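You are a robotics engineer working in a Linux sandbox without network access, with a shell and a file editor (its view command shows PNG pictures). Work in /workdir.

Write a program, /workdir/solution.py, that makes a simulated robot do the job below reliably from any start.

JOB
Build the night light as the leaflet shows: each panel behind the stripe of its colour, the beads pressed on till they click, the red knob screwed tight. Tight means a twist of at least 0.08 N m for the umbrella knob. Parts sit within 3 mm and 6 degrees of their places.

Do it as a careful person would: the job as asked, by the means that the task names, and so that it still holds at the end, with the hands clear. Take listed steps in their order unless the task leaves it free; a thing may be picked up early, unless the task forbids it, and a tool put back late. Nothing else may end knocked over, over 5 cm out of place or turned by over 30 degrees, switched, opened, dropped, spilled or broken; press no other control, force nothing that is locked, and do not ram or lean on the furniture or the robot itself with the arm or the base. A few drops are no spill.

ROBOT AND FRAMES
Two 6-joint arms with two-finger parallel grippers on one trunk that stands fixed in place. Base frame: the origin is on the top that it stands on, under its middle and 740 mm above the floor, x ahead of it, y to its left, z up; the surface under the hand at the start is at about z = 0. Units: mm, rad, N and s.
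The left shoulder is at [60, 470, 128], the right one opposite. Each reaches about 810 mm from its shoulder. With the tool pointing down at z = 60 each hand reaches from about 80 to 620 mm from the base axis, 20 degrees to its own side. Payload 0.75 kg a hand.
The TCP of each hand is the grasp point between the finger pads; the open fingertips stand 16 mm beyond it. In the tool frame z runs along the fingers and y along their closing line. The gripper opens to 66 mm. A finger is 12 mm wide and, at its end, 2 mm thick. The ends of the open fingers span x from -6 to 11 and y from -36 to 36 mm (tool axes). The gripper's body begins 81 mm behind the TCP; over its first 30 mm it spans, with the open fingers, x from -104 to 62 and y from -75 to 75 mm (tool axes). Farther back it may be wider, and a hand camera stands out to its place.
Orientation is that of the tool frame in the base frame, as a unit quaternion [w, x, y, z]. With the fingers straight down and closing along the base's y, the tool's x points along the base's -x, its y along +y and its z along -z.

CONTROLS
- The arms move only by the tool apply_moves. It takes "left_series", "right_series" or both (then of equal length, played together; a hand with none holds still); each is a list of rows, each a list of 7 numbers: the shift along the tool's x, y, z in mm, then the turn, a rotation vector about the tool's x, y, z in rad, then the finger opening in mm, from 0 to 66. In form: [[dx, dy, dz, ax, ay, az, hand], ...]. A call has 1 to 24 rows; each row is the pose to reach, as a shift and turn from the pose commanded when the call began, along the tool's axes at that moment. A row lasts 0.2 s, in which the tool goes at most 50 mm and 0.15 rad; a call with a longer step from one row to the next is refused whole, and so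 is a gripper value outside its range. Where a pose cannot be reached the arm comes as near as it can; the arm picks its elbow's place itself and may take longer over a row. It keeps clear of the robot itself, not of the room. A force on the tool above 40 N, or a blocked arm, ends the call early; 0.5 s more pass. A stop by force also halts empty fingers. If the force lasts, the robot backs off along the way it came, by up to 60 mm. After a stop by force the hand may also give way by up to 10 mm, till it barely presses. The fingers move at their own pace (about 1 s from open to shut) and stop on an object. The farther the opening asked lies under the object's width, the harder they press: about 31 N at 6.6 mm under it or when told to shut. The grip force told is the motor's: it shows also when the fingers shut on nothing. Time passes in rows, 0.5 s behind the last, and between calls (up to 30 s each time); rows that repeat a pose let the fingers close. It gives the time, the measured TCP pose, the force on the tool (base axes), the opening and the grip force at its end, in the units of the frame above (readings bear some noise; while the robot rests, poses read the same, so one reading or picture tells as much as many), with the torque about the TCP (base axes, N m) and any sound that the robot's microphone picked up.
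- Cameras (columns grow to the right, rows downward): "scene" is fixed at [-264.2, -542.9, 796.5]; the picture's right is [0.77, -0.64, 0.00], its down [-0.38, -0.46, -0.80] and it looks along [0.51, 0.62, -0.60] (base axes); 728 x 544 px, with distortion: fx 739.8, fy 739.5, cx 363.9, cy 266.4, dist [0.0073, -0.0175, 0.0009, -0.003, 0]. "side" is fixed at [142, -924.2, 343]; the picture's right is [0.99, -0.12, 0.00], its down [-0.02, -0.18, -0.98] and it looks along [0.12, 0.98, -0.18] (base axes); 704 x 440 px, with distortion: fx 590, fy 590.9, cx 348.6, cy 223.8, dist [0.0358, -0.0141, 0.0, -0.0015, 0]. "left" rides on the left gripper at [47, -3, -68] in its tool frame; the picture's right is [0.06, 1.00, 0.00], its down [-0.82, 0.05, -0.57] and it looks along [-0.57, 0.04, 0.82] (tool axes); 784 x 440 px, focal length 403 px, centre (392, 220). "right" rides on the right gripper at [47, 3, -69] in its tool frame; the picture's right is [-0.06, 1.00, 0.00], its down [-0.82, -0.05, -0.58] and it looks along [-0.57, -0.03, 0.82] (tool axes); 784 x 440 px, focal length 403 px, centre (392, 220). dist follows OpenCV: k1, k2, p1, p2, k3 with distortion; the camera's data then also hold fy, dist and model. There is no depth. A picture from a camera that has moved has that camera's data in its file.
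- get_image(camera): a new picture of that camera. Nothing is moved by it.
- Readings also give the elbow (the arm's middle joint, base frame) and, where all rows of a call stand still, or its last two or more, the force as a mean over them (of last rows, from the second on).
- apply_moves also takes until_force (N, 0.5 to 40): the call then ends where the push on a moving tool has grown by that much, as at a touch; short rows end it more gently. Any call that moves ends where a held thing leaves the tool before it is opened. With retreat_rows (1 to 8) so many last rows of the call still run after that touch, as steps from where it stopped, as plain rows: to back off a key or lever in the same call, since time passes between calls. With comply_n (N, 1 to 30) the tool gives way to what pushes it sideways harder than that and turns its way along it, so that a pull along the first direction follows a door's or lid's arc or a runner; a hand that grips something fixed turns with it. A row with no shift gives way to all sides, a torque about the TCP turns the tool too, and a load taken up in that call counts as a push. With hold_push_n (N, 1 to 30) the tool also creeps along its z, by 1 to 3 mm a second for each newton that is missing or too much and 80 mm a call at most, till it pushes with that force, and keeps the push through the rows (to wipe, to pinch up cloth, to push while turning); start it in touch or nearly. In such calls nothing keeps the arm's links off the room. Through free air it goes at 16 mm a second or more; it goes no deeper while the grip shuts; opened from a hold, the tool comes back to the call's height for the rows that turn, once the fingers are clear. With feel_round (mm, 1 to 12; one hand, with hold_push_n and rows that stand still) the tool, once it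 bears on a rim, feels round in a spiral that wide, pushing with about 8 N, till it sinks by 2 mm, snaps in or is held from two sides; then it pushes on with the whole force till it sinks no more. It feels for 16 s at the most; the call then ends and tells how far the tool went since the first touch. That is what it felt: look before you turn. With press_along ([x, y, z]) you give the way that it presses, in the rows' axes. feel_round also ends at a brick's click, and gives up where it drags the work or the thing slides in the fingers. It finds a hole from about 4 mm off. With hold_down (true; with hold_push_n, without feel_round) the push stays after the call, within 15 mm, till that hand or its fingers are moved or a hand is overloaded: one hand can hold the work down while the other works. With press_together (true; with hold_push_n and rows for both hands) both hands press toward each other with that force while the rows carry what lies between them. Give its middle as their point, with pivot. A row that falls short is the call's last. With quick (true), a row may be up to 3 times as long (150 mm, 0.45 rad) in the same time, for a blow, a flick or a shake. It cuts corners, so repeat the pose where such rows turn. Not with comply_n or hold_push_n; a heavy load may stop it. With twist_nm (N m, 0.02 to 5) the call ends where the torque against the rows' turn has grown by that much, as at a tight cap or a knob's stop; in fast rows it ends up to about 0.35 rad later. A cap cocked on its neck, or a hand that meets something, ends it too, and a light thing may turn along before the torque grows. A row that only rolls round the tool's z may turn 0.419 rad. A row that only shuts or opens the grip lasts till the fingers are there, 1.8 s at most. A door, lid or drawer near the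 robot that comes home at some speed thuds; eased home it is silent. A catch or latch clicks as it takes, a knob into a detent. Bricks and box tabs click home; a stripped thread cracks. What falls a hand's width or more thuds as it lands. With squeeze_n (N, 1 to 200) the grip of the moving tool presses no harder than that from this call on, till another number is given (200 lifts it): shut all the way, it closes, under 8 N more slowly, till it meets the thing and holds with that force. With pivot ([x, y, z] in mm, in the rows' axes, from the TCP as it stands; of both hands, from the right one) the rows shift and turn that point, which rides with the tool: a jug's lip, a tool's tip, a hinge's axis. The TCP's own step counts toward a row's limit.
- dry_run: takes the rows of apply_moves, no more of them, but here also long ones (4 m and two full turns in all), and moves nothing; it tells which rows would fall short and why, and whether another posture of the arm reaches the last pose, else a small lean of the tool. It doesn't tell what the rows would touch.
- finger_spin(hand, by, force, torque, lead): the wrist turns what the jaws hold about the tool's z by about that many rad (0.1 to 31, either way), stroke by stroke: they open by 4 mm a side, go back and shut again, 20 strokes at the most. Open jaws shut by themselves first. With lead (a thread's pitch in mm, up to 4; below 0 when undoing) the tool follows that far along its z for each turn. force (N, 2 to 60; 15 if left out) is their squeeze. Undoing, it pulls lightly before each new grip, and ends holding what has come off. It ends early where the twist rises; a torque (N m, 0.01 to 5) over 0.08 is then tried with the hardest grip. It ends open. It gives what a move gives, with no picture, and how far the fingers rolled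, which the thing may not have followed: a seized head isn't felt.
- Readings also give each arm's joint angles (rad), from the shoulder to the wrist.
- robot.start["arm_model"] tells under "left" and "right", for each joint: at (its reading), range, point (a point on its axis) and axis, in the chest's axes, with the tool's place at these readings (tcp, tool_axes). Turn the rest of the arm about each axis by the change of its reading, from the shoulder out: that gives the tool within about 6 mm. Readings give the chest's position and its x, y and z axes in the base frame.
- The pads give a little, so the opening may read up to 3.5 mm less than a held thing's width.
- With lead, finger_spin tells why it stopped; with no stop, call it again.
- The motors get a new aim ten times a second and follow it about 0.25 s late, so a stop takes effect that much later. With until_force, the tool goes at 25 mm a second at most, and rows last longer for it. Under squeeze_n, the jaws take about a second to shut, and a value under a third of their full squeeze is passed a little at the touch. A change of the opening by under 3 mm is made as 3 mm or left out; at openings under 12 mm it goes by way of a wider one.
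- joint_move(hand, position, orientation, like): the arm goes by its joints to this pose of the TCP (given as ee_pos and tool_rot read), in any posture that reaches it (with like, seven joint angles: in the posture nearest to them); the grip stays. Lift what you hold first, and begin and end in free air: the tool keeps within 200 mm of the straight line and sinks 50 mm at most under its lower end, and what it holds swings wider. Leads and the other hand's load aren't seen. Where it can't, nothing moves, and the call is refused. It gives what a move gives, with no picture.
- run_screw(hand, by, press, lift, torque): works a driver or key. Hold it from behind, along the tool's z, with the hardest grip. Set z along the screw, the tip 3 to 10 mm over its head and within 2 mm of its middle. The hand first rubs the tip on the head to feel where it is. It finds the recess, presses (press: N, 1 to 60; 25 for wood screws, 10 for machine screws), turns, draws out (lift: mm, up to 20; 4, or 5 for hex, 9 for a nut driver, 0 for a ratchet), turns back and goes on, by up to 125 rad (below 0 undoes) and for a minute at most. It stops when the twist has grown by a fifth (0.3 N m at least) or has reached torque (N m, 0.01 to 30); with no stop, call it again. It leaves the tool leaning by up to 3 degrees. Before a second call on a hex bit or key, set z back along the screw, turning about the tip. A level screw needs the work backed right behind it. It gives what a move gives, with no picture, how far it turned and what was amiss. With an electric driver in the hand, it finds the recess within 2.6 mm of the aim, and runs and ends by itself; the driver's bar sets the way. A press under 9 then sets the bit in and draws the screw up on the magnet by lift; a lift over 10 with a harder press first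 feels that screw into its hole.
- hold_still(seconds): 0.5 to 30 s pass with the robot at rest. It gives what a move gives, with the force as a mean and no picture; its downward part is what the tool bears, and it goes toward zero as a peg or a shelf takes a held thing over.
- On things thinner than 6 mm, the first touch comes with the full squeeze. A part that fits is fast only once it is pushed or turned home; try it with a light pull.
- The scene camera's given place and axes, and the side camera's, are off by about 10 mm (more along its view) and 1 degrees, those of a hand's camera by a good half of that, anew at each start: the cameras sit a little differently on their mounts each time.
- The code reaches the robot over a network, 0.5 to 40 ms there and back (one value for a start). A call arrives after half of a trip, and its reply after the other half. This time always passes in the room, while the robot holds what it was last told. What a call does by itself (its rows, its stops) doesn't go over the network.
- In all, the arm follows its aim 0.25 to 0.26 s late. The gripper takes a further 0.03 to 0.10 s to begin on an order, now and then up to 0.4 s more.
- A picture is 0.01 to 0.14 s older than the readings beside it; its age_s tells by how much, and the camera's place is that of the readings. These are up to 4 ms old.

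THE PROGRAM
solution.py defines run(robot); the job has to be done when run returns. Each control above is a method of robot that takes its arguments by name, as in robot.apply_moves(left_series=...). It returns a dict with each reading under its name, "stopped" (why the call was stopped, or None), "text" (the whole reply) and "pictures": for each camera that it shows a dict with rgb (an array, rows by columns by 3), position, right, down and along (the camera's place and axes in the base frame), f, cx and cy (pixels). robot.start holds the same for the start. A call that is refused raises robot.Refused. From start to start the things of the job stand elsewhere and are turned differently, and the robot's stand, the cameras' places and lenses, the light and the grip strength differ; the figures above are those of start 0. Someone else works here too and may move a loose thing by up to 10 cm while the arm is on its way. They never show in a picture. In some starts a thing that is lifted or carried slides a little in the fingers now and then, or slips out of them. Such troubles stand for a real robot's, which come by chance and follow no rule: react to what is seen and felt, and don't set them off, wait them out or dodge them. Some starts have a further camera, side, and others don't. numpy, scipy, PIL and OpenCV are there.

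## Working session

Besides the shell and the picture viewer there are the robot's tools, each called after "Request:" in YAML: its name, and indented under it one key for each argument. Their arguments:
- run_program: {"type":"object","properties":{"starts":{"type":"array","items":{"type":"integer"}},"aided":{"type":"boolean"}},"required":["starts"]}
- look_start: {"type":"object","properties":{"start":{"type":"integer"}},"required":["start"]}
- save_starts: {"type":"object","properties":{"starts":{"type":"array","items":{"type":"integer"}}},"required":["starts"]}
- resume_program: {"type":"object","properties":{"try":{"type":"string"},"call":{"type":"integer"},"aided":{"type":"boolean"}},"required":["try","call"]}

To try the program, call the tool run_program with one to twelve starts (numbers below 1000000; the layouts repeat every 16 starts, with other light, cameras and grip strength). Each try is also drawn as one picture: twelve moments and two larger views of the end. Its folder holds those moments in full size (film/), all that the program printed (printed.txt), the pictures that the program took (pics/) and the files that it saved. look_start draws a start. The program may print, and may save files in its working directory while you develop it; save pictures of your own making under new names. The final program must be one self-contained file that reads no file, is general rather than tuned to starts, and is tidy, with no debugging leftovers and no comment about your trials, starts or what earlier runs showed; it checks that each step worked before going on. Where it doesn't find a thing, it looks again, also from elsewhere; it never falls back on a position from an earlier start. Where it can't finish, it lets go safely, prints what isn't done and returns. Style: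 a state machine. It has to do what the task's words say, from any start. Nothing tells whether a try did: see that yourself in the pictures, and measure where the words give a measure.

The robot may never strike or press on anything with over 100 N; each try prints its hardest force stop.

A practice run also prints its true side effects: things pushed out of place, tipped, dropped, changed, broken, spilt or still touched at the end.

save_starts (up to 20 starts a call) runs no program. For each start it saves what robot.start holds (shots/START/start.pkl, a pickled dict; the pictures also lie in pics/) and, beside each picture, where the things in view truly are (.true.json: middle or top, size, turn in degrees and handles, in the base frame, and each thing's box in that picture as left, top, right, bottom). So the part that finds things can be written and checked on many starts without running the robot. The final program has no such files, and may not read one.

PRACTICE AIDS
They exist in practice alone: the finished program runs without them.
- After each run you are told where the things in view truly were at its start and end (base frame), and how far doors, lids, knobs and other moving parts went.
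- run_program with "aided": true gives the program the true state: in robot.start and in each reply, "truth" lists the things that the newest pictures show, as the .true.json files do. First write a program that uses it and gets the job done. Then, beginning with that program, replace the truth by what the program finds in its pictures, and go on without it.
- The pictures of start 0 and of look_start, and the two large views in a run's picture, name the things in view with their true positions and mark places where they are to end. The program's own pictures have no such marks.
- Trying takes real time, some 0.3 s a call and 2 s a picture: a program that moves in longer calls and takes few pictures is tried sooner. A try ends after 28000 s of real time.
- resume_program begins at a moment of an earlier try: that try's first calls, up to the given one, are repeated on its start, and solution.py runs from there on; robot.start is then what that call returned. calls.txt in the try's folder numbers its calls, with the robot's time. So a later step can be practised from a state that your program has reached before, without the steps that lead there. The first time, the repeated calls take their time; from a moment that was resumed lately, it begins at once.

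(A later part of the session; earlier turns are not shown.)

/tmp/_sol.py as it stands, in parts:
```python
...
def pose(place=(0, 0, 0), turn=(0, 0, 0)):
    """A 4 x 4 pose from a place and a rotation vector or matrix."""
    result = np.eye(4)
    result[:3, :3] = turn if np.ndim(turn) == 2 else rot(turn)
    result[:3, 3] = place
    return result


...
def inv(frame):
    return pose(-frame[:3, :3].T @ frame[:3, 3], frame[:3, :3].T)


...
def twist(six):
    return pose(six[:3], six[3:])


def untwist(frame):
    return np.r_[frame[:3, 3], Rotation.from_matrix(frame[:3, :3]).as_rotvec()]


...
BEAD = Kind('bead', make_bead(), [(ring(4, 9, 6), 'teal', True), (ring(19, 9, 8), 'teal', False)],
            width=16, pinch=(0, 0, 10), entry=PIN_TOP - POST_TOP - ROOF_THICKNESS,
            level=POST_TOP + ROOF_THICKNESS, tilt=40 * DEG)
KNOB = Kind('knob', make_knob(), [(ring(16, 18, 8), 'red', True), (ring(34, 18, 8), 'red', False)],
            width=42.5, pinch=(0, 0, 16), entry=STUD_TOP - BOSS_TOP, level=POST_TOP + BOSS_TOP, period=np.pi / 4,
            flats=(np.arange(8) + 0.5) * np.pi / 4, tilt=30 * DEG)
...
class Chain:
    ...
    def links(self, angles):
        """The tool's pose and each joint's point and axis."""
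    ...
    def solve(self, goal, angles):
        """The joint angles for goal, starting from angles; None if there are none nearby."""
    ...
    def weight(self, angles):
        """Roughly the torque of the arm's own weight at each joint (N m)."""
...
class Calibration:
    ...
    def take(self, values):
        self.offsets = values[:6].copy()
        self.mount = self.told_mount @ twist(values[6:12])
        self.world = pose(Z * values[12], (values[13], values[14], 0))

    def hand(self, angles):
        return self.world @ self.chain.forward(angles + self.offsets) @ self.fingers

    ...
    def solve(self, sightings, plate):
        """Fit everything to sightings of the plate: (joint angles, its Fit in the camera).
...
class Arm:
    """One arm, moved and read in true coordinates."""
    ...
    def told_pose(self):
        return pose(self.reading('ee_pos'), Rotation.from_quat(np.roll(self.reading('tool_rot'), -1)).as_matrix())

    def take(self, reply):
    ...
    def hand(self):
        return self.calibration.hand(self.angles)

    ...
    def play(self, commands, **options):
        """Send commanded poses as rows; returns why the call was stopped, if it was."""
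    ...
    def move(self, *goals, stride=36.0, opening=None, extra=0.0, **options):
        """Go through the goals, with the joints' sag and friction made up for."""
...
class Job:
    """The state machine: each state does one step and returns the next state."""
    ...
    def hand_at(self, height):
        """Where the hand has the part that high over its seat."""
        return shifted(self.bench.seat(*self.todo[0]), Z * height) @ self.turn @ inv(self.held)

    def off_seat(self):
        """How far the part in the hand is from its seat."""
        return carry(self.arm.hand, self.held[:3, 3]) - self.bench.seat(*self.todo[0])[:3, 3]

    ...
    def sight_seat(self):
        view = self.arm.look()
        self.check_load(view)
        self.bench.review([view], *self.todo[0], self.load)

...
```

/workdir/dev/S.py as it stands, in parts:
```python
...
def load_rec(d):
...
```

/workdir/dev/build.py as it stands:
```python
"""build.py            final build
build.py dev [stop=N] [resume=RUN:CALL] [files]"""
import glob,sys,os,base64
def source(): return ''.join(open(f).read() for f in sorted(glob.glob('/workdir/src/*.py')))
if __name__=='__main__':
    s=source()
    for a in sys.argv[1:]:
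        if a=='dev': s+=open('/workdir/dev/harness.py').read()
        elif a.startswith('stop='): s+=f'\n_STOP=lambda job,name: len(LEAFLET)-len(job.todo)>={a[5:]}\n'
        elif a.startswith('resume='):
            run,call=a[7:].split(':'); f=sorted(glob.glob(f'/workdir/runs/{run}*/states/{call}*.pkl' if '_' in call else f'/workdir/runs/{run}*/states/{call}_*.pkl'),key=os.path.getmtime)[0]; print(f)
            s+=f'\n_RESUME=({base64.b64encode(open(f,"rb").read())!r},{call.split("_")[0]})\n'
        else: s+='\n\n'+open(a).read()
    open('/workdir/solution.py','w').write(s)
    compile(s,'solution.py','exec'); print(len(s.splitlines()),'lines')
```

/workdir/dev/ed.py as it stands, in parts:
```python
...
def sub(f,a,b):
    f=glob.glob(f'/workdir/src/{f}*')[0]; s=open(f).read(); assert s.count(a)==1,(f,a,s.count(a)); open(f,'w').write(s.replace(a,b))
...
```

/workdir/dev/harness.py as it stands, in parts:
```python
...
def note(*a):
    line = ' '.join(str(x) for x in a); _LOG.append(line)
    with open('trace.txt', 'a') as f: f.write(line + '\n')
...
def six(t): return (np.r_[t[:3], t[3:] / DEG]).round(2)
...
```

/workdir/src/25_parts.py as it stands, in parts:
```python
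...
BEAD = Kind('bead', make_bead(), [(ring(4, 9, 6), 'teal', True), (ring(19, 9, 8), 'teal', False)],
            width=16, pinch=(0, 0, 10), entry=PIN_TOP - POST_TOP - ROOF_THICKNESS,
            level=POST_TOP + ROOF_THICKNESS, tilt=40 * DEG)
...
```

```bash
cd /workdir; cat src/40_arm.py src/45_calibration.py src/55_setup.py src/60_bench.py; cat dev/harness.py dev/S.py dev/ed.py dev/show.py
```

```text
# --------------------------------------------------------------------- arm

JOINTS = [0, 1, 3, 4, 5, 6]


class Chain:
    """The six turning joints of an arm, as the robot describes them."""

    def __init__(self, model, chest):
        self.zero = np.array(model['at'])[JOINTS]
        self.limits = np.array(model['range'])[JOINTS].T
        self.points = carry(chest, np.array(model['point'])[JOINTS])
        self.axes = unit(np.array(model['axis'])[JOINTS]) @ chest[:3, :3].T
        u, _, v = np.linalg.svd(np.array(model['tool_axes']).T)
        self.tool = chest @ pose(model['tcp'], u @ v)

    def links(self, angles):
        """The tool's pose and each joint's point and axis."""
        frame, points, axes = np.eye(4), [], []
        for point, axis, angle in zip(self.points, self.axes, angles - self.zero):
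            points.append(carry(frame, point))
            axes.append(frame[:3, :3] @ axis)
            turn = rot(axis * angle)
            frame = frame @ pose(point - turn @ point, turn)
        return frame @ self.tool, np.array(points), np.array(axes)

    def forward(self, angles):
        return self.links(angles)[0]

    def solve(self, goal, angles):
        """The joint angles for goal, starting from angles; None if there are none nearby."""
        for _ in range(30):
            frame, points, axes = self.links(angles)
            turn = untwist(goal @ inv(frame))[3:]
            error = np.r_[goal[:3, 3] - frame[:3, 3], turn * 200]
            if norm(error) < 0.003:
                return angles
            slopes = np.c_[np.cross(axes, frame[:3, 3] - points), axes * 200].T
            step = np.linalg.solve(slopes.T @ slopes + np.eye(6), slopes.T @ error)
            angles = angles + step * min(1, 0.4 / np.abs(step).max())
        return None

    def weight(self, angles):
        """Roughly the torque of the arm's own weight at each joint (N m)."""
        frame, points, axes = self.links(angles)
        ends = [points[1], points[2], points[4], frame[:3, 3]]
        torque = np.zeros(6)
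        for k, count in enumerate((2, 4, 6)):
            levers = ((ends[k] + ends[k + 1]) / 2 - points[:count]) / 1000
            torque[:count] += (axes[:count] * np.cross(levers, -8.6 * Z)).sum(1)
        return torque


class Calibration:
    """What the motors' readings miss: joint offsets, the camera's seat, the table's slope."""

    SPREAD = np.r_[[0.03] * 6, [7.0] * 3, [0.015] * 3, 4.0, 0.012, 0.012, 30.0, 30.0, 0.2]

    def __init__(self, chain, mount):
        self.chain, self.told_mount = chain, mount
        self.fingers = np.eye(4)
        self.take(np.zeros(15))

    def take(self, values):
        self.offsets = values[:6].copy()
        self.mount = self.told_mount @ twist(values[6:12])
        self.world = pose(Z * values[12], (values[13], values[14], 0))

    def hand(self, angles):
        return self.world @ self.chain.forward(angles + self.offsets) @ self.fingers

    def camera(self, angles):
        return self.world @ self.chain.forward(angles + self.offsets) @ self.mount

    def angles(self, hand, near):
        angles = self.chain.solve(inv(self.world) @ hand @ inv(self.fingers), near + self.offsets)
        return None if angles is None else angles - self.offsets

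    def solve(self, sightings, plate):
        """Fit everything to sightings of the plate: (joint angles, its Fit in the camera).

        Returns the plate's pose and each sighting's misfit in standard deviations.
        """
        scales = []
        for _, seen in sightings:
            to_camera = adjoint(seen.pose)
            doubt = to_camera @ np.linalg.inv(seen.information) @ to_camera.T
            doubt += np.diag([0.15] * 3 + [0.0004] * 3) ** 2
            scales.append(np.linalg.cholesky(np.linalg.inv(doubt)).T)

        def plate_at(values):
            return upright((*(plate[:2, 3] + values[15:17]), PLATE_TOP), yaw_of(plate) + values[17])

        def errors(scaled):
            values = scaled * self.SPREAD
            self.take(values)
            back = inv(plate_at(values))
            rows = [scale @ untwist(seen.pose @ back @ self.camera(angles))
                    for (angles, seen), scale in zip(sightings, scales)]
            return np.r_[np.concatenate(rows), scaled]

        scaled = np.zeros(len(self.SPREAD))
        for _ in range(4):
            now = errors(scaled)
            slopes = np.array([(errors(scaled + step) - now) / 0.01 for step in np.eye(len(scaled)) * 0.01])
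            scaled -= np.linalg.lstsq(slopes.T, now, rcond=None)[0]
        misfits = errors(scaled)[:-len(scaled)].reshape(-1, 6)
        return plate_at(scaled * self.SPREAD), np.sqrt((misfits ** 2).mean(1))


# ------------------------------------------------------------------- setup

# Poses from which the table is looked over: radius, bearing, height, outward lean, spin (mm, degrees).
LOOKOUTS = [(270, -31, 250, 0, -49), (380, -20, 220, -20, -150), (380, -65, 280, -20, -150), (460, -65, 280, 0, -45),
            (460, -65, 240, -10, 30), (460, -50, 260, 0, 120), (300, -80, 280, 0, 150), (300, -70, 230, 0, -165),
            (320, -30, 220, 0, 30), (330, -55, 240, 0, -100)]
# Views of the base that move every joint: yaw, two tilts (degrees) and distance.
TOUR = [(-150, -25, 20, 230), (-150, 25, 0, 270), (-120, 25, -20, 330), (-30, -25, -20, 330), (30, -25, 20, 270),
        (60, -25, -20, 330), (30, 25, -20, 270), (-30, 25, -20, 330), (-30, 25, 20, 230)]


def lookouts(arm):
    return [arm.from_polar((radius, bearing * DEG, z, 0, lean * DEG, spin * DEG))
            for radius, bearing, z, lean, spin in LOOKOUTS]


def park(arm):
    """Take an idle arm over to its own side."""
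    side = np.sign(arm.shoulder[1])
    if arm.hand[1, 3] * side < 300:
        arm.jump(hand_pose((380, 440 * side, 240)))


def calibrate(arm):
    """Find the base, and learn from views of it where the hand truly is.

    Returns the base's pose and the pictures taken.
    """
    views, sightings = [], []

    def sight(view, guess, reach):
        found = sight_plate(view, guess, reach)
        views.append(view)
        if found.share > 0.7 and found.count > 200:
            sightings.append((view, found._replace(pose=inv(view.camera) @ found.pose)))
        return upright((*found.pose[:2, 3], PLATE_TOP), yaw_of(found.pose))

    def solve(plate):
        return arm.calibration.solve([(arm.angles_at(view), found) for view, found in sightings], plate)

    for lookout in lookouts(arm):
        arm.jump(lookout)
        view = mask_dark_fingers(arm.look())
        plate = sight(view, spot_plate(view), 9)
        if sightings:
            break
    else:
        raise Trouble('the base is nowhere to be seen')
    for yaw, roll, pitch, distance in TOUR:
        plate, _ = solve(plate)
        hand = aimed(plate[:3, 3], yaw * DEG, np.array([roll, pitch]) * DEG, distance)
        if arm.posture(hand) is not None:
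            arm.move(hand)
            sight(mask_dark_fingers(arm.look()), plate, 24)
    first = arm.mounts[0]
    mount = first @ twist(np.mean([untwist(inv(first) @ mount) for mount in arm.mounts], 0))
    arm.calibration = Calibration(arm.chain, mount)
    plate, misfits = solve(plate)
    while misfits.max() > 4 and len(sightings) > 5:
        del sightings[misfits.argmax()]
        plate, misfits = solve(plate)
    if len(sightings) < 5 or misfits.max() > 4:
        raise Trouble('the views of the base do not agree')

    for view in views:
        view.camera, view.usable[:] = arm.calibration.mount, True
    fingers = fit(views[1::2], finger_outline(arm.gap), np.eye(4), [0, 0, 0, 0, 0, 0.05], reaches=(12, 8, 4, 2, 1.5))
    fingers = fit(views[1::2], finger_outline(arm.gap), fingers.pose, [1, 1, 1, 0, 0, 0.05], reaches=(3, 2, 1.5))
    arm.calibration.fingers = fingers.pose
    return plate, [arm.place_view(view, arm.angles_at(view)) for view in views]


# ------------------------------------------------------------------- bench

@dataclasses.dataclass(eq=False)
class Part:
    kind: Kind
    pose: np.ndarray = None     # None while its place is not known, or it is in the hand
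    slot: int = None            # which of its kind's places in the night light it has got

    @property
    def body(self):
        return Body(self.kind.shape, self.pose)


# The leaflet's order: each part with the corner or side that it goes to.
LEAFLET = [(LIGHT, 0), *((POST, k) for k in range(4)), *zip(PANELS, range(4)), (ROOF, 0),
           *((BEAD, k) for k in range(4)), (KNOB, 0)]


class Bench:
    """What is known of the things on the table."""

    def __init__(self, plate, shoulder):
        self.plate = plate
        self.parts = [Part(kind) for kind, _ in LEAFLET]
        self.fixtures = [Body(TRUNK, np.eye(4)), Body(ARM_FOOT, upright((*shoulder[:2], 0))), Body(JIG, plate)]
        places = grid(np.arange(0, 760, 4), np.arange(-300, 800, 4))
        self.places = places[norm(places - shoulder[:2]) < 770]

    def bodies(self, but=None):
        return self.fixtures + [part.body for part in self.parts if part.pose is not None and part is not but]

    def waiting(self, kind):
        return [part for part in self.parts if part.kind is kind and part.slot is None]

    def fitted(self, kind, slot=0):
        return next(part for part in self.parts if part.kind is kind and part.slot == slot % 4)

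    def discover(self, views, kind, near=None):
        """Give places to the waiting parts of a kind that have none."""
        lost = [part for part in self.waiting(kind) if part.pose is None]
        places = self.places if near is None else self.places[norm(self.places - near[:2]) < 170]
        places = places[np.abs(carry(inv(self.plate), np.c_[places, places[:, 0]])[:, :2]).max(1) > 70]
        for guess, _ in itertools.islice(candidates(views, kind, places), 2 * len(lost) + 4) if lost else ():
            taken = [part.pose[:2, 3] for part in self.parts if part.pose is not None]
            if taken and norm(np.array(taken) - guess[:2, 3]).min() < 13:
                continue
            found = locate(views, kind, guess, 10, self.bodies())
            if found.share > 0.55 and found.count > 25:
                lost.pop().pose = found.pose
                if kind.rack:
                    self.fixtures.append(Body(kind.rack, found.pose))
                if not lost:
                    return

    def anchors(self, kind, slot):
        """The fitted parts that hold this one; none if the base does."""
        if kind in PANELS:
            return [self.fitted(POST, slot - 1), self.fitted(POST, slot)]
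        if kind is ROOF:
            return [self.fitted(POST, k) for k in range(4)]
        if kind is BEAD:
            return [self.fitted(ROOF), self.fitted(POST, slot)]
        return [self.fitted(ROOF)] if kind is KNOB else []

    def seat(self, kind, slot):
        """The pose in which a part is to end."""
        side = self.plate @ upright((0, 0, 0), slot * QUARTER)
        if kind is LIGHT:
            return shifted(side, -Z * POCKET_DEPTH)
        if kind is POST:
            return side @ pose((CORNER, CORNER, 0))
        if kind is KNOB:
            return upright(carry(self.fitted(ROOF).pose, Z * BOSS_TOP))
        tops = np.array([carry(part.pose, Z * POST_TOP) for part in self.anchors(kind, slot) if part.kind is POST])
        if kind is BEAD:
            return upright(tops[0] + Z * ROOF_THICKNESS)
        if kind is ROOF:
            yaw = np.angle(np.sum((tops[:, 0] + 1j * tops[:, 1]) * np.exp(-1j * (np.arange(4) + 0.5) * QUARTER)))
            return upright(tops.mean(0), yaw)
        along = tops[1] - tops[0]
        return upright(tops.mean(0) - Z * POST_TOP, np.arctan2(along[1], along[0]))

    def review(self, views, kind, slot, load):
        """Look again at what a part's seat depends on."""
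        anchors = self.anchors(kind, slot)
        if not anchors:
            start = upright((*self.plate[:2, 3], PLATE_TOP), yaw_of(self.plate))
            found = fit(views, PLATE, start, [1.5, 1.5, 0.7, 0.002, 0.002, 0.005], self.bodies() + load, (6, 3, 2, 1.5))
            if found.share > 0.6:
                self.plate = found.pose
        for part in anchors:
            self.refit(views, part, load)

    def refit(self, views, part, load=()):
        """Bring the pose of a standing part up to date; returns the share of its edges that showed."""
        level = part.kind.rest if part.slot is None else PLATE_TOP + part.kind.level
        start = upright((*part.pose[:2, 3], level), yaw_of(part.pose))
        spread = [1.2, 1.2, 0.7, 0.004, 0.004, 0.02 * bool(part.kind.period)]
        found = fit(views, part.kind.shape, start, spread, [*self.bodies(part), *load], (8, 4, 2.5, 1.5))
        if found.share > 0.45 and found.count > 25:
            part.pose = found.pose
        return found.share


# ======================= development harness =======================
import pickle as _pk, os as _os, time as _tm, zlib as _zl, base64 as _b64, sys as _sys, traceback as _tb
np.set_printoptions(precision=2, suppress=True, linewidth=200)
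_RESUME = None
_STOP = None
_LOG = []
def note(*a):
    line = ' '.join(str(x) for x in a); _LOG.append(line)
    with open('trace.txt', 'a') as f: f.write(line + '\n')
class Rec:
    def __init__(s, robot):
        s._r = robot; s.start = robot.start; s.Refused = robot.Refused; s.n = 0
        s.f = open('rec.pkl', 'wb'); s._put(('start', {}, robot.start))
    def _put(s, item):
        _pk.dump(item, s.f); s.f.flush()
    def __getattr__(s, name):
        fn = getattr(s._r, name)
        def call(**kw):
            s.n += 1
            try: r = fn(**kw)
            except s.Refused as e:
                s._put((name, kw, ('refused', str(e)))); note('REFUSED', s.n, e); raise
            if name == 'get_image': s._put((name, kw, {**r, 'pictures': {c: {**p, 'rgb': None} for c, p in r['pictures'].items()}}))
            else:
                s._put((name, kw, r)); p = prose(r)
                if r['stopped'] or any(w in p for w in ('leant', 'out of reach', 'ound', 'click', 'thud', 'crack')) or name not in ('apply_moves', 'joint_move') or len(kw) > 1 and name == 'apply_moves': note('  !!', s.n, name, r['stopped'], p)
            return r
        return call
def prose(r): return ' | '.join(l for l in r['text'].splitlines() if not l.startswith(('left_', 'right_', 'chest', 'time_s', 'left joints', 'right joints')))
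def six(t): return (np.r_[t[:3], t[3:] / DEG]).round(2)
def _name(shape):
    for k in (POST, *PANELS, LIGHT, ROOF, BEAD, KNOB):
        if k.shape is shape: return k.name
    return 'plate' if shape is PLATE else 'other'
_SHARED = [PLATE, JIG, TRUNK, ARM_FOOT] + [x for k in (POST, *PANELS, LIGHT, ROOF, BEAD, KNOB) for x in (k, k.shape, k.rack) if x is not None]
_CLASSES = {c.__name__: c for c in (Job, Arm, Bench, Part, Chain, Calibration, Friction, Body, Fit)}
def _dump(job, state, robot):
    import io
    class P(_pk.Pickler):
        def persistent_id(s, o):
            if o is robot: return ('robot',)
            if isinstance(o, View): return ('none',)
            if isinstance(o, type) and o.__name__ in _CLASSES: return ('class', o.__name__)
            if isinstance(o, dict) and 'text' in o and 'stopped' in o and 'pictures' in o: return ('reply', {k: v for k, v in o.items() if k != 'pictures'})
            for i, x in enumerate(_SHARED):
                if o is x: return ('shared', i)
        def reducer_override(s, o):
            if type(o) in (Body, Fit): return type(o), tuple(o)
            return NotImplemented
    b = io.BytesIO(); P(b, 2).dump((job, state)); return b.getvalue()
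def _load(data, robot):
    import io
    class U(_pk.Unpickler):
        def persistent_load(s, p): return {'robot': lambda: robot, 'none': lambda: None, 'class': lambda: _CLASSES[p[1]], 'reply': lambda: p[1], 'shared': lambda: _SHARED[p[1]]}[p[0]]()
    return U(io.BytesIO(data)).load()
_FITS = []
def _instrument(robot, job):
    global fit
    plain = fit; look = Arm.look; move = Arm.move
    def fit(views, shape, start, spread, others=(), *a, **k):
        f = plain(views, shape, start, spread, others, *a, **k)
        if getattr(views[-1], 'n', None) and job.bench and _sys._getframe(2).f_code.co_name != 'discover':
            v = views[-1]; about = v.hand @ PADS if _sys._getframe(1).f_code.co_name in ('check_load', '<listcomp>') else start
            note(f'    fit#{v.n} {_sys._getframe(1).f_code.co_name} {_name(shape)} v{len(views)} s{f.share:.2f} n{f.count}', six(untwist(inv(about) @ f.pose @ inv(start) @ about)))
            _FITS.append(dict(n=v.n, name=_name(shape), start=start, pose=f.pose, camera=v.camera, hand=v.hand, gap=job.arm.gap, others=[(_SHARED.index(b.shape), b.pose) for b in others if any(b.shape is x for x in _SHARED)]))
        return f
    def look2(s):
        v = look(s); v.n = robot.n; return v
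    def move2(s, *goals, **k):
        r = move(s, *goals, **k)
        if job.bench:
            e = np.r_[s.hand[:3, 3] - goals[-1][:3, 3], untwist(s.hand @ inv(goals[-1]))[3:]]
            note(f'  move#{robot.n} {_sys._getframe(1).f_code.co_name} x{len(goals)} to', goals[-1][:3, 3].round(1), 'err', six(e), 'F', s.force, 'gap', s.gap, *(('off', job.off_seat()) if job.held is not None and _sys._getframe(1).f_code.co_name not in ('take',) else ()))
        return r
    Arm.look = look2; Arm.move = move2
def run(robot):
    robot = Rec(robot); t0 = _tm.time()
    if _RESUME:
        job, name, robot.n = *_load(_b64.b64decode(_RESUME[0]), robot), _RESUME[1]; state = getattr(job, name); job.in_hand = []
        for k, v in Job.__dict__.get('_defaults', {}).items(): job.__dict__.setdefault(k, v)
    else: job = Job(robot); state = job.start
    _instrument(robot, job); _os.makedirs('states', exist_ok=True)
    try:
        while state:
            note(f'== {robot.n} t={job.arm.reply["time_s"]:.0f} real={_tm.time()-t0:.0f} {state.__name__}', *((job.kind.name, job.todo[0][1]) if job.todo else ()))
            open(f'states/{robot.n}_{state.__name__}.pkl', 'wb').write(_dump(job, state.__name__, robot))
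            if _STOP and _STOP(job, state.__name__): break
            was = state.__name__
            state = job.step(state) if hasattr(job, 'step') else state()
            if was == 'start' and job.bench:
                note('plate', job.bench.plate[:3, 3], yaw_of(job.bench.plate) / DEG, [(p.kind.name, None if p.pose is None else p.pose[:2, 3].round().tolist()) for p in job.bench.parts])
    except Exception:
        note(_tb.format_exc()); print(_tb.format_exc()[-600:])
    _pk.dump(_FITS, open('fits.pkl', 'wb'))
    print('left', len(job.todo), 'calls', robot.n, 'sim', job.arm.reply['time_s'], 'real', round(_tm.time() - t0))
import sys; sys.path.insert(0,'/workdir/dev')
import build as _b
open('/tmp/_sol.py','w').write(_b.source())
exec(compile(_b.source(),'/tmp/_sol.py','exec'))
import pickle,glob,json,time
np.set_printoptions(precision=2,suppress=True,linewidth=200)
def qpose(r,side='left'):
    q=r[side+'_tool_rot']; return pose(r[side+'_ee_pos'],Rotation.from_quat([q[1],q[2],q[3],q[0]]).as_matrix())
def overlay(view,bodies,scale=2,crop=None,gamma=.8,others=()):
    im=(255*(np.clip(view.image,0,255)/255.)**gamma).astype('u1')
    x0=y0=0
    if crop is not None:
        x0,y0,x1,y1=[int(v) for v in crop]; p=600; im=cv2.copyMakeBorder(im,p,p,p,p,cv2.BORDER_CONSTANT)[max(y0+p,0):y1+p,max(x0+p,0):x1+p]
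    im=cv2.resize(im,None,fx=scale,fy=scale,interpolation=cv2.INTER_CUBIC)
    for sh,fr,*o in bodies:
        e=visible_edges(view,sh,fr,o[0] if o else others)
        if not len(e.points): continue
        tc=inv(view.camera)@fr; px=view.pixels(carry(tc,e.points)); t,hit=match_edges(view,e,tc,1.5); good=hit&(norm(t-px)<.8)
        for u,g in zip(px,good):
            c=((u-[x0,y0]+.5)*scale-.5); cv2.circle(im,(int(c[0]*16),int(c[1]*16)),16 if scale>2 else 12,(0,255,0) if g else (255,0,255),-1,cv2.LINE_AA,4)
    return im
def around(view,p,half=60):
    u=view.project(np.asarray(p,float)); return (int(u[0])-half,int(u[1])-half,int(u[0])+half,int(u[1])+half)
def sheet(ims,cols,out='/workdir/v/a.png'):
    h=max(i.shape[0] for i in ims); w=max(i.shape[1] for i in ims)
    ims=[cv2.copyMakeBorder(i,0,h-i.shape[0],0,w-i.shape[1],cv2.BORDER_CONSTANT) for i in ims]
    while len(ims)%cols: ims.append(ims[0]*0)
    cv2.imwrite(out,np.vstack([np.hstack(ims[i:i+cols]) for i in range(0,len(ims),cols)])[...,::-1])
def unshave(d,gap=66):
    v=View(dict(rgb=d['rgb'],f=403.4,cx=392,cy=220,position=[0,0,0],right=X,down=Y,along=Z),d['camera'],d['hand'],fingers_at(d['hand'],d.get('gap',gap)))
    v.image=d['rgb'].astype('f4'); return v
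PAL=dict(dark=(40,40,40),wood=(200,150,90),yellow=(255,255,0),green=(0,200,0),teal=(0,255,255),blue=(0,0,255),pink=(255,100,220),red=(255,0,0),white=(255,255,255))
def maskpic(v):
    m=colour_masks(v); im=np.full(v.image.shape,120,'u1')
    for k in PAL: im[m[k]>.5]=PAL[k]
    return im
def rundir(d): return sorted(glob.glob(f'/workdir/runs/{d}*'))[0]
def load_rec(d):
    d=rundir(d); f=open(f'{d}/rec.pkl','rb'); R=[]
    while True:
        try: R.append(pickle.load(f))
        except EOFError: break
    G=[r for n,k,r in R if n=='get_image' and not isinstance(r,tuple)]
    F=sorted([x for x in glob.glob(d+'/pics/*.png') if '/000_' not in x],key=lambda x:int(x.split('/')[-1].split('_')[0]))
    if G and any(p['rgb'] is None for p in G[0]['pictures'].values()):
        for r,x in zip(G,F[-len(G):]):
            for p in r['pictures'].values(): p['file']=x
    return R
def pic_of(r):
    p=list(r['pictures'].values())[0]
    return p if p['rgb'] is not None else {**p,'rgb':cv2.imread(p['file'])[...,::-1].copy()}
KINDS={k.name:k for k in (POST,*PANELS,LIGHT,ROOF,BEAD,KNOB)}
SHARED=[PLATE, JIG, TRUNK, ARM_FOOT] + [x for k in (POST, *PANELS, LIGHT, ROOF, BEAD, KNOB) for x in (k, k.shape, k.rack) if x is not None]
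class Run:
    def __init__(s,d):
        s.R=load_rec(d); s.F=pickle.load(open(rundir(d)+'/fits.pkl','rb')); s.n0=int(open(rundir(d)+'/trace.txt').readline().split()[1])
    def fits(s,n): return [f for f in s.F if f['n']==n]
    def view(s,n):
        F=s.fits(n); p=pic_of(s.R[n-s.n0][2])
        if not F: return View(p)
        f=F[0]; return View(p,f['camera'],f['hand'],fingers_at(f['hand'],f['gap']))
def shape_of(f): return PLATE if f['name']=='plate' else KINDS[f['name']].shape
def others_of(f): return [Body(SHARED[i],p) for i,p in f['others']]
def prose(r): return ' | '.join(l for l in r['text'].splitlines() if not l.startswith(('left_', 'right_', 'chest', 'time_s','left joints','right joints')))
class ReplayEnd(BaseException): pass
class Replay:
    class Refused(Exception): pass
    def __init__(s,d,stop=None): s.R=load_rec(d); s.start=s.R[0][2]; s.n=0; s.stop=stop
    def __getattr__(s,name):
        def call(**kw):
            s.n+=1
            if s.n>=len(s.R) or (s.stop and s.n>s.stop): raise ReplayEnd('end')
            n,k,r=s.R[s.n]
            if n!=name: raise ReplayEnd(f'diverged at {s.n}: {n} vs {name}')
            if isinstance(r,tuple): raise s.Refused(r[1])
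            if n=='get_image': r={**r,'pictures':{c:pic_of(r) for c in r['pictures']}}
            return r
        return call
from scipy.spatial import cKDTree
def parfit(make,p,groups,free=None,iters=4):
    """groups: list of [views,pose,spread,others]; fits shape params and poses"""
    p=dict(p); free=free or list(p)
    for it in range(iters):
        sh=make(**p); alts=[make(**{**p,k:p[k]+.05}) for k in free]; n=len(free); H=np.eye(n)*1.; g=np.zeros(n); tot=[]
        for G in groups:
            f=fit(G[0],sh,G[1],G[2],G[3],reaches=(4,2.5,2) if it<2 else (2,1.5)); G[1]=f.pose; A=[];r=[]
            for v in G[0]:
                e=visible_edges(v,sh,f.pose,G[3])
                if not len(e.points): continue
                tc=inv(v.camera)@f.pose; tg,hit=match_edges(v,e,tc,4 if it<2 else 2); P,N,tg=e.points[hit],e.normals[hit],tg[hit]
                if not len(P): continue
                err,Jp=misfit(v,tc,P,N,tg); D=sh.edges[cKDTree(sh.edges[:,:3]).query(P)[1],3:6]; cols=[]
                for a in alts:
                    key=lambda P,D:np.c_[P,3*np.abs(D)]
                    d=a.edges[cKDTree(key(a.edges[:,:3],a.edges[:,3:6])).query(key(P,D))[1],:3]-P; d-=D*(d*D).sum(1)[:,None]; d[norm(d)>.2]=0
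                    cols.append((Jp[:,:3]*d).sum(1)/.05)
                A.append(np.c_[np.array(cols).T,Jp]); r.append(err)
            A=np.vstack(A); r=np.concatenate(r); w=1/(1+(r/(1.5 if it<2 else .7))**2)**2; M=A.T@(A*w[:,None]); b=A.T@(w*r); Pi=np.linalg.inv(M[n:,n:]+np.diag(1/np.maximum(G[2],1e-6)**2))
            H+=M[:n,:n]-M[:n,n:]@Pi@M[n:,:n]; g+=b[:n]-M[:n,n:]@Pi@b[n:]; tot.append(round(f.share,2))
        x=np.linalg.solve(H,g)
        for k,d in zip(free,x): p[k]+=d
    sd=np.sqrt(np.diag(np.linalg.inv(H))); print({k:f'{p[k]:.2f}+-{s:.2f}' for k,s in zip(free,sd)},tot); return p
def truth(st):
    T={}
    for f in glob.glob(f'/workdir/shots/{st%16}/pics/*.true.json'):
        for t in json.load(open(f))['things']: T[(t['name'],tuple(t['centre']))]=t
    return list(T.values())
def load_state(run,name,robot=None):
    """the job as it was at a state of a run"""
    G=globals(); 
    if '_load' not in G:
        src=open('/workdir/dev/harness.py').read(); exec(src[src.index('_SHARED ='):src.index('_FITS = []')].replace('_pk.','pickle.'),G)
    f=sorted(glob.glob(rundir(run)+f'/states/{name}*.pkl'),key=__import__('os').path.getmtime)[0]
    return _load(open(f,'rb').read(),robot)[0]
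import glob
def sub(f,a,b):
    f=glob.glob(f'/workdir/src/{f}*')[0]; s=open(f).read(); assert s.count(a)==1,(f,a,s.count(a)); open(f,'w').write(s.replace(a,b))
def between(f,a,b,new):
    f=glob.glob(f'/workdir/src/{f}*')[0]; s=open(f).read(); i=s.index(a); j=s.index(b,i+1) if b else len(s); open(f,'w').write(s[:i]+new+s[j:])
# show.py RUN n n ... [c=x0,y0,x1,y1] [s=scale] [raw] [cols=N]
from S import *
r=Run(sys.argv[1]); A=sys.argv[2:]; o=dict(a.split('=') for a in A if '=' in a); crop=[int(x) for x in o['c'].split(',')] if 'c' in o else None; ims=[]
for n in [int(a) for a in A if a.isdigit()]:
    v=r.view(n); last={}
    for f in r.fits(n): last[(f['name'],tuple((f['pose'][:2,3]/25).round()))]=f
    B=[(shape_of(f),f['pose'],others_of(f)) for f in last.values() if f['name']!='other']
    for bodies in ([[]] if 'raw' in A else [[],B] if 'both' in A else [B]):
        im=overlay(v,bodies,float(o.get('s',1)),crop,float(o.get('g',.7))); cv2.putText(im,str(n),(4,18),0,.6,(255,255,0),2); ims.append(im)
sheet(ims,int(o.get('cols',min(len(ims),max(1,1600//ims[0].shape[1])))))
```

View /workdir/start0/pics/000_scene.png

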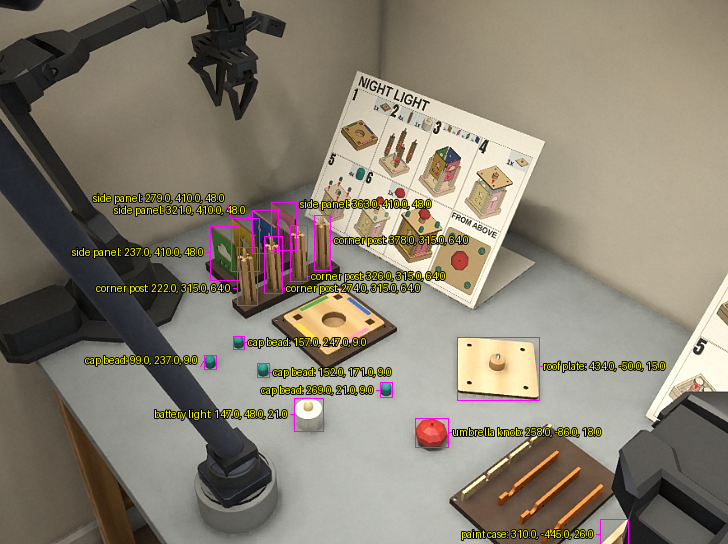

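```bash
cd /workdir/dev; cat > k1.py <<'E'
from S import *
R=load_rec('010'); 
print([ (n,list(k)) for n,k,r in R[:6]])
R=load_rec('013')
for n,k,r in R[1:4]:
    print(n, r['text'][:1500]); print(r.keys())
E
python3 k1.py; tail -30 /workdir/runs/013_start0/trace.txt
```

```text
[('start', []), ('joint_move', ['hand', 'position', 'orientation', 'like']), ('get_image', ['camera']), ('apply_moves', ['left_series']), ('get_image', ['camera']), ('apply_moves', ['left_series'])]
apply_moves time_s: 153.1
left_ee_pos: [228.0, 318.0, 146.6]
left_tool_rot: [-0.036, -0.019, 0.998, 0.038]
left_contact_force: [3.6, -4.1, 0.9]
left_moment: [-0.02, 0.04, 0.03]
left_finger_gap: 37.2
left_gripper_force: 0.2
left_joint angles: [0.738, -0.326, 0.0, 2.189, -0.005, 1.384, 0.777]
left_elbow: [30.0, 496.9, 430.8]
right_ee_pos: [396.1, -470.0, 203.0]
right_tool_rot: [-0.009, -0.002, 1.0, -0.001]
right_contact_force: [-0.4, -0.5, -0.2]
right_moment: [-0.02, 0.01, 0.03]
right_finger_gap: 66.0
right_gripper_force: 0.1
right_joint angles: [0.002, -0.061, 0.0, 1.728, -0.002, 1.494, -0.003]
right_elbow: [101.2, -469.9, 431.0]
left joints allow a turn about the tool's z of: [3.84, -2.269]
chest position: [-0.1, -0.0, 127.9]
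chest axes: [[1.0, 0.0, 0.0], [0.0, 1.0, 0.0], [0.0, 0.0, 1.0]]
dict_keys(['stopped', 'text', 'time_s', 'left_ee_pos', 'left_tool_rot', 'left_contact_force', 'left_moment', 'left_finger_gap', 'left_gripper_force', 'left_joint angles', 'left_elbow', 'right_ee_pos', 'right_tool_rot', 'right_contact_force', 'right_moment', 'right_finger_gap', 'right_gripper_force', 'right_joint angles', 'right_elbow', "left joints allow a turn about the tool's z of", 'chest position', 'chest axes', 'pictures'])
get_image taken
dict_keys(['stopped', 'text', 'taken', 'pictures'])
apply_moves time_s: 154.7
left_ee_pos: [229.3, 319.6, 82.0]
left_tool_rot: [-0.011, -0.019, 1.0, 0.014]
left_contact_force: [0.7, -0.7, 2.9]
left_moment: [0.08, 0.15, 0.0]
left_finger_gap: 37.2
left_gripper_force: 0.0
left_joint angles: [0.731, -0.281, 0.0, 2.379, -0.005, 1.077, 0.77]
left_elbow: [40.9, 486.9, 433.0]
right_ee_pos: [396.1, -470.0, 203.0]
right_tool_rot: [-0.009, -0.002, 1.0, -0.001]
right_contact_force: [-0.3, 0.0, 0.3]
right_moment: [0.03, 0.0, 0.03]
right_finger_gap: 66.0
right_gripper_force: 0.1
right_joint angles: [0.002, -0.061, 0.0, 1.728, -0.002, 1.494, -0.003]
right_elbow: [101.2, -469.9, 431.0]
left joints allow a turn about the tool's z of: [3.84, -2.269]
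chest position: [-0.1, -0.0, 127.9]
chest axes: [[1.0, 0.0, 0.0], [0.0, 1.0, 0.0], [0.0, 0.0, 1.0]]
dict_keys(['stopped', 'text', 'time_s', 'left_ee_pos', 'left_tool_rot', 'left_contact_force', 'left_moment', 'left_finger_gap', 'left_gripper_force', 'left_joint angles', 'left_elbow', 'right_ee_pos', 'right_tool_rot', 'right_contact_force', 'right_moment', 'right_finger_gap', 'right_gripper_force', 'right_joint angles', 'right_elbow', "left joints allow a turn about the tool's z of", 'chest position', 'chest axes', 'pictures'])
    fit#297 refit post v1 s0.00 n0 [0. 0. 0. 0. 0. 0.]
    fit#297 refit post v1 s0.92 n39 [ 0.34 -1.37  0.68  0.1   0.03 -0.04]
== 297 t=306 real=261 release roof 0
  move#298 release x1 to [306.8 185.3 132.4] err [-0.05  0.06 -0.21  0.   -0.03  0.06] F [-1.1  1.2  0.8] gap 22.6 off [ 0.16 -0.86  0.38]
  move#300 release x1 to [296.9 195.2 169.8] err [ 0.09  1.83  0.67 -0.03  0.03  0.26] F [ 0.9 -0.7 -3.5] gap 42.6
    fit#301 refit roof v1 s0.94 n213 [ 0.54  0.69  0.83 -0.02  0.12 -0.06]
== 301 t=309 real=267 choose bead 0
== 301 t=309 real=268 approach bead 0
  move#302 travel x2 to [279.5  17.6  64.4] err [-2.74 -0.3  -2.7   0.17  0.09 -0.08] F [-3.4  7.7 -0.3] gap 34.6
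    fit#303 locate bead v1 s0.98 n52 [-0.35 -0.28  0.09  0.04 -0.09  0.  ]
== 303 t=313 real=272 take bead 0
  move#304 take x1 to [279.1  17.2  26.5] err [-1.94 -0.91 -3.41  0.17  0.03 -0.24] F [ 1.4 -1.1  2.5] gap 34.6
    fit#305 refit bead v1 s0.88 n52 [ 0.09  0.18  0.56  0.02 -0.02  0.  ]
  move#306 take x1 to [279.3  17.4  20.6] err [-2.39 -0.32 -2.17  0.14 -0.05 -0.24] F [-0.4 -2.   2. ] gap 34.6
    fit#307 refit bead v1 s0.90 n52 [-0.31  0.03  0.54 -0.   -0.    0.  ]
    fit#309 check_load bead v1 s0.71 n35 [-0.1  -0.02 -0.06 -0.   -0.    0.  ]
    fit#309 check_load bead v1 s0.94 n36 [-0.11 -0.04 -0.4   0.22 -0.39 -0.01]
  move#310 take x1 to [278.2  18.2  37.9] err [-1.62 -1.31 -0.97 -0.02 -0.02 -0.05] F [-0.1  0.3 -4.6] gap 14.8
    fit#311 check_load bead v1 s0.86 n36 [-0.02  0.02 -0.01 -0.   -0.   -0.  ]
    fit#311 check_load bead v1 s0.86 n36 [ 0.09  0.05 -0.22 -0.   -0.6  -0.01]
    fit#311 check_load bead v2 s0.93 n72 [-0.    0.01 -0.03  0.01 -0.08 -0.  ]
== 311 t=317 real=280 bring bead 0
Traceback (most recent call last):
  File "solution.py", line 1546, in run
    state = job.step(state) if hasattr(job, 'step') else state()
                                                         ~~~~~^^
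  File "solution.py", line 1404, in bring
    raise Trouble('the seat cannot be reached')
<run_path>.Trouble: the seat cannot be reached
```

```bash
cd /workdir/dev; cat > k1.py <<'E'
from S import *
# joint stiffness: J^T wrench vs (q_cmd - q)
R=load_rec('010'); arm=Arm(type('R',(),{'start':R[0][2]})(),'left'); cmd=None; D=[]
for n,k,r in R[1:]:
    if isinstance(r,tuple) or n=='get_image': continue
    if n=='joint_move':
        if k['hand']!='left': continue
        q=k['orientation']; cmd=pose(k['position'],Rotation.from_quat([q[1],q[2],q[3],q[0]]).as_matrix())
    elif n=='apply_moves' and 'left_series' in k: cmd=cmd@twist(np.array(k['left_series'][-1][:6]))
    arm.take(r)
    if 'commanded pose is now' in r['text']: cmd=arm.told_pose(); continue
    qc=arm.chain.solve(cmd,arm.angles)
    if qc is None: continue
    fr,P,A=arm.chain.links(arm.angles); F=np.array(r['left_contact_force']); M=np.array(r['left_moment'])
    tau=(np.cross(A,fr[:3,3]-P)/1000)@F+A@M
    D.append(np.r_[qc-arm.angles,tau,arm.chain.weight(arm.angles)])
D=np.array(D); print(len(D))
for j in range(6):
    A=np.c_[D[:,6+j],D[:,12+j],np.ones(len(D))]; x,res,*_=np.linalg.lstsq(A,D[:,j],rcond=None); print(j,x*1000,'K',-1/x[0],'rms',1000*np.std(A@x-D[:,j]),1000*np.std(D[:,j]),np.std(D[:,6+j]))
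E
python3 k1.py; grep -c . /workdir/runs/010_start3/trace.txt
```

```text
34
0 [-2.12  0.   -0.05] K 472.13838126129997 rms 2.794100449792159 2.932170305828873 0.4198118393362225
1 [ -5.2    0.17 -13.76] K 192.3396240498178 rms 9.586833681571749 10.934335378215053 1.0171339999979543
2 [ -3.53   3.26 -18.48] K 282.90543331756993 rms 4.3659714600733475 7.667750315977516 1.7772303258334228
3 [ -3.85 -14.52   1.38] K 259.9636425739959 rms 2.9802256589101073 4.259169425261935 0.16265108198711556
4 [  0.36 -13.83   0.69] K -2754.3755318677768 rms 3.3510595577573055 4.510109014386179 1.027614857966762
5 [  15.09 7577.2    -1.74] K -66.27156289870763 rms 4.406830522988688 4.552891647015637 0.030974563371895542grep: /workdir/runs/010_start3/trace.txt: No such file or directory
```

```bash
cd /workdir/dev; python3 - <<'E'
from ed import *
sub('25',"width=16, pinch=(0, 0, 10)","width=16, pinch=(0, 0, 12)")
E
cat > exp4.py <<'E'
def _insert(self):
    arm=self.arm
    if self.kind is not BEAD: return _plain_insert(self)
    arm.move(self.hand_at(6),stride=4); self.sight_seat()
    k=self.todo[0][1]
    if k==0:
        for h in (3,0,-3,-6,-9):
            arm.move(self.hand_at(h),stride=3); self.sight_seat()
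            if 'click' in arm.reply['text']: break
    elif k==1:
        arm.move(self.hand_at(3),stride=4)
        along=(arm.command[:3,:3].T@-Z).tolist()
        r=arm.play([arm.command]*8,hold_push_n=20,press_along=along); note('hand',arm.hand[:3,3],'off',self.off_seat(),arm.force,'cmd-told',six(untwist(inv(arm.told_pose())@arm.command))); self.sight_seat()
    else:
        arm.move(self.hand_at(-9),stride=3); self.sight_seat()
    return self.release
_plain_insert=Job.insert; Job.insert=_insert; _insert.__name__='insert'
_STOP=lambda job,name: job.kind is KNOB
E
cd ..; python3 dev/build.py dev resume=013:301_choose dev/exp4.py
```

```text
/workdir/runs/013_start0/states/301_choose.pkl
1574 lines
```

Request:
resume_program:
  try: "runs/013_start0"
  call: 301

```text
start 0: the program ran to its end; ended at 378 s after 91 calls; force stops 0; side effects: light bead is still touched; picture: runs/015_start0/film.png
truly, at the start (base frame, mm): battery light middle [147.0, 48.0, 21.0], turned -29.0 degrees; corner post middle [222.0, 315.0, 64.0], turned -90.0 degrees; corner post middle [274.0, 315.0, 64.0], turned -90.0 degrees; corner post middle [326.0, 315.0, 64.0], turned -90.0 degrees; corner post middle [378.0, 315.0, 64.0], turned -90.0 degrees; side panel middle [321.0, 410.0, 48.0], turned -90.0 degrees; side panel middle [237.0, 410.0, 48.0], turned -90.0 degrees; side panel middle [363.0, 410.0, 48.0], turned -90.0 degrees; side panel middle [279.0, 410.0, 48.0], turned -90.0 degrees; roof plate middle [434.0, -50.0, 15.0], turned 43.0 degrees; cap bead middle [99.0, 237.0, 9.0], turned -3.0 degrees; cap bead middle [157.0, 247.0, 9.0], turned -117.0 degrees; cap bead middle [152.0, 171.0, 9.0], turned -55.0 degrees; cap bead middle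 [269.0, 21.0, 9.0], turned -111.0 degrees; umbrella knob middle [258.0, -86.0, 18.0], turned -98.0 degrees; paint case middle [310.0, -445.0, 26.0], turned -90.0 degrees
truly, at the end (base frame, mm): battery light middle [300.0, 186.0, 26.0], turned 0.0 degrees; corner post middle [342.0, 143.0, 66.0], turned -90.0 degrees; corner post middle [257.0, 227.0, 66.0], turned -90.0 degrees; corner post middle [258.0, 143.0, 66.0], turned -90.0 degrees; corner post middle [341.0, 227.0, 66.0], turned -89.0 degrees; side panel middle [342.0, 185.0, 63.0], turned 90.0 degrees; side panel middle [300.0, 227.0, 63.0], turned 0.0 degrees; side panel middle [300.0, 143.0, 63.0], turned 0.0 degrees; side panel middle [258.0, 185.0, 63.0], turned -90.0 degrees; roof plate middle [300.0, 185.0, 123.0], turned 90.0 degrees; cap bead middle [257.0, 227.0, 123.0], turned 30.0 degrees; cap bead middle [157.0, 247.0, 9.0], turned -117.0 degrees; cap bead middle [152.0, 167.0, 15.0], turned -54.0 degrees; cap bead middle [341.0, 227.0, 123.0], turned -80.0 degrees; umbrella knob middle [258.0, -86.0, 18.0], turned -98.0 degrees; night light base middle [299.0, 185.0, 9.0], turned -90.0 degrees
Traceback (most recent call last):
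  File "solution.py", line 1546, in run
    state = job.step(state) if hasattr(job, 'step') else state()
                                                         ~~~~~^^
  File "solution.py", line 1404, in bring
    raise Trouble('the seat cannot be reached')
<run_path>.Trouble: the seat cannot be reached

left 3 calls 392 sim 377.8 real 98
```

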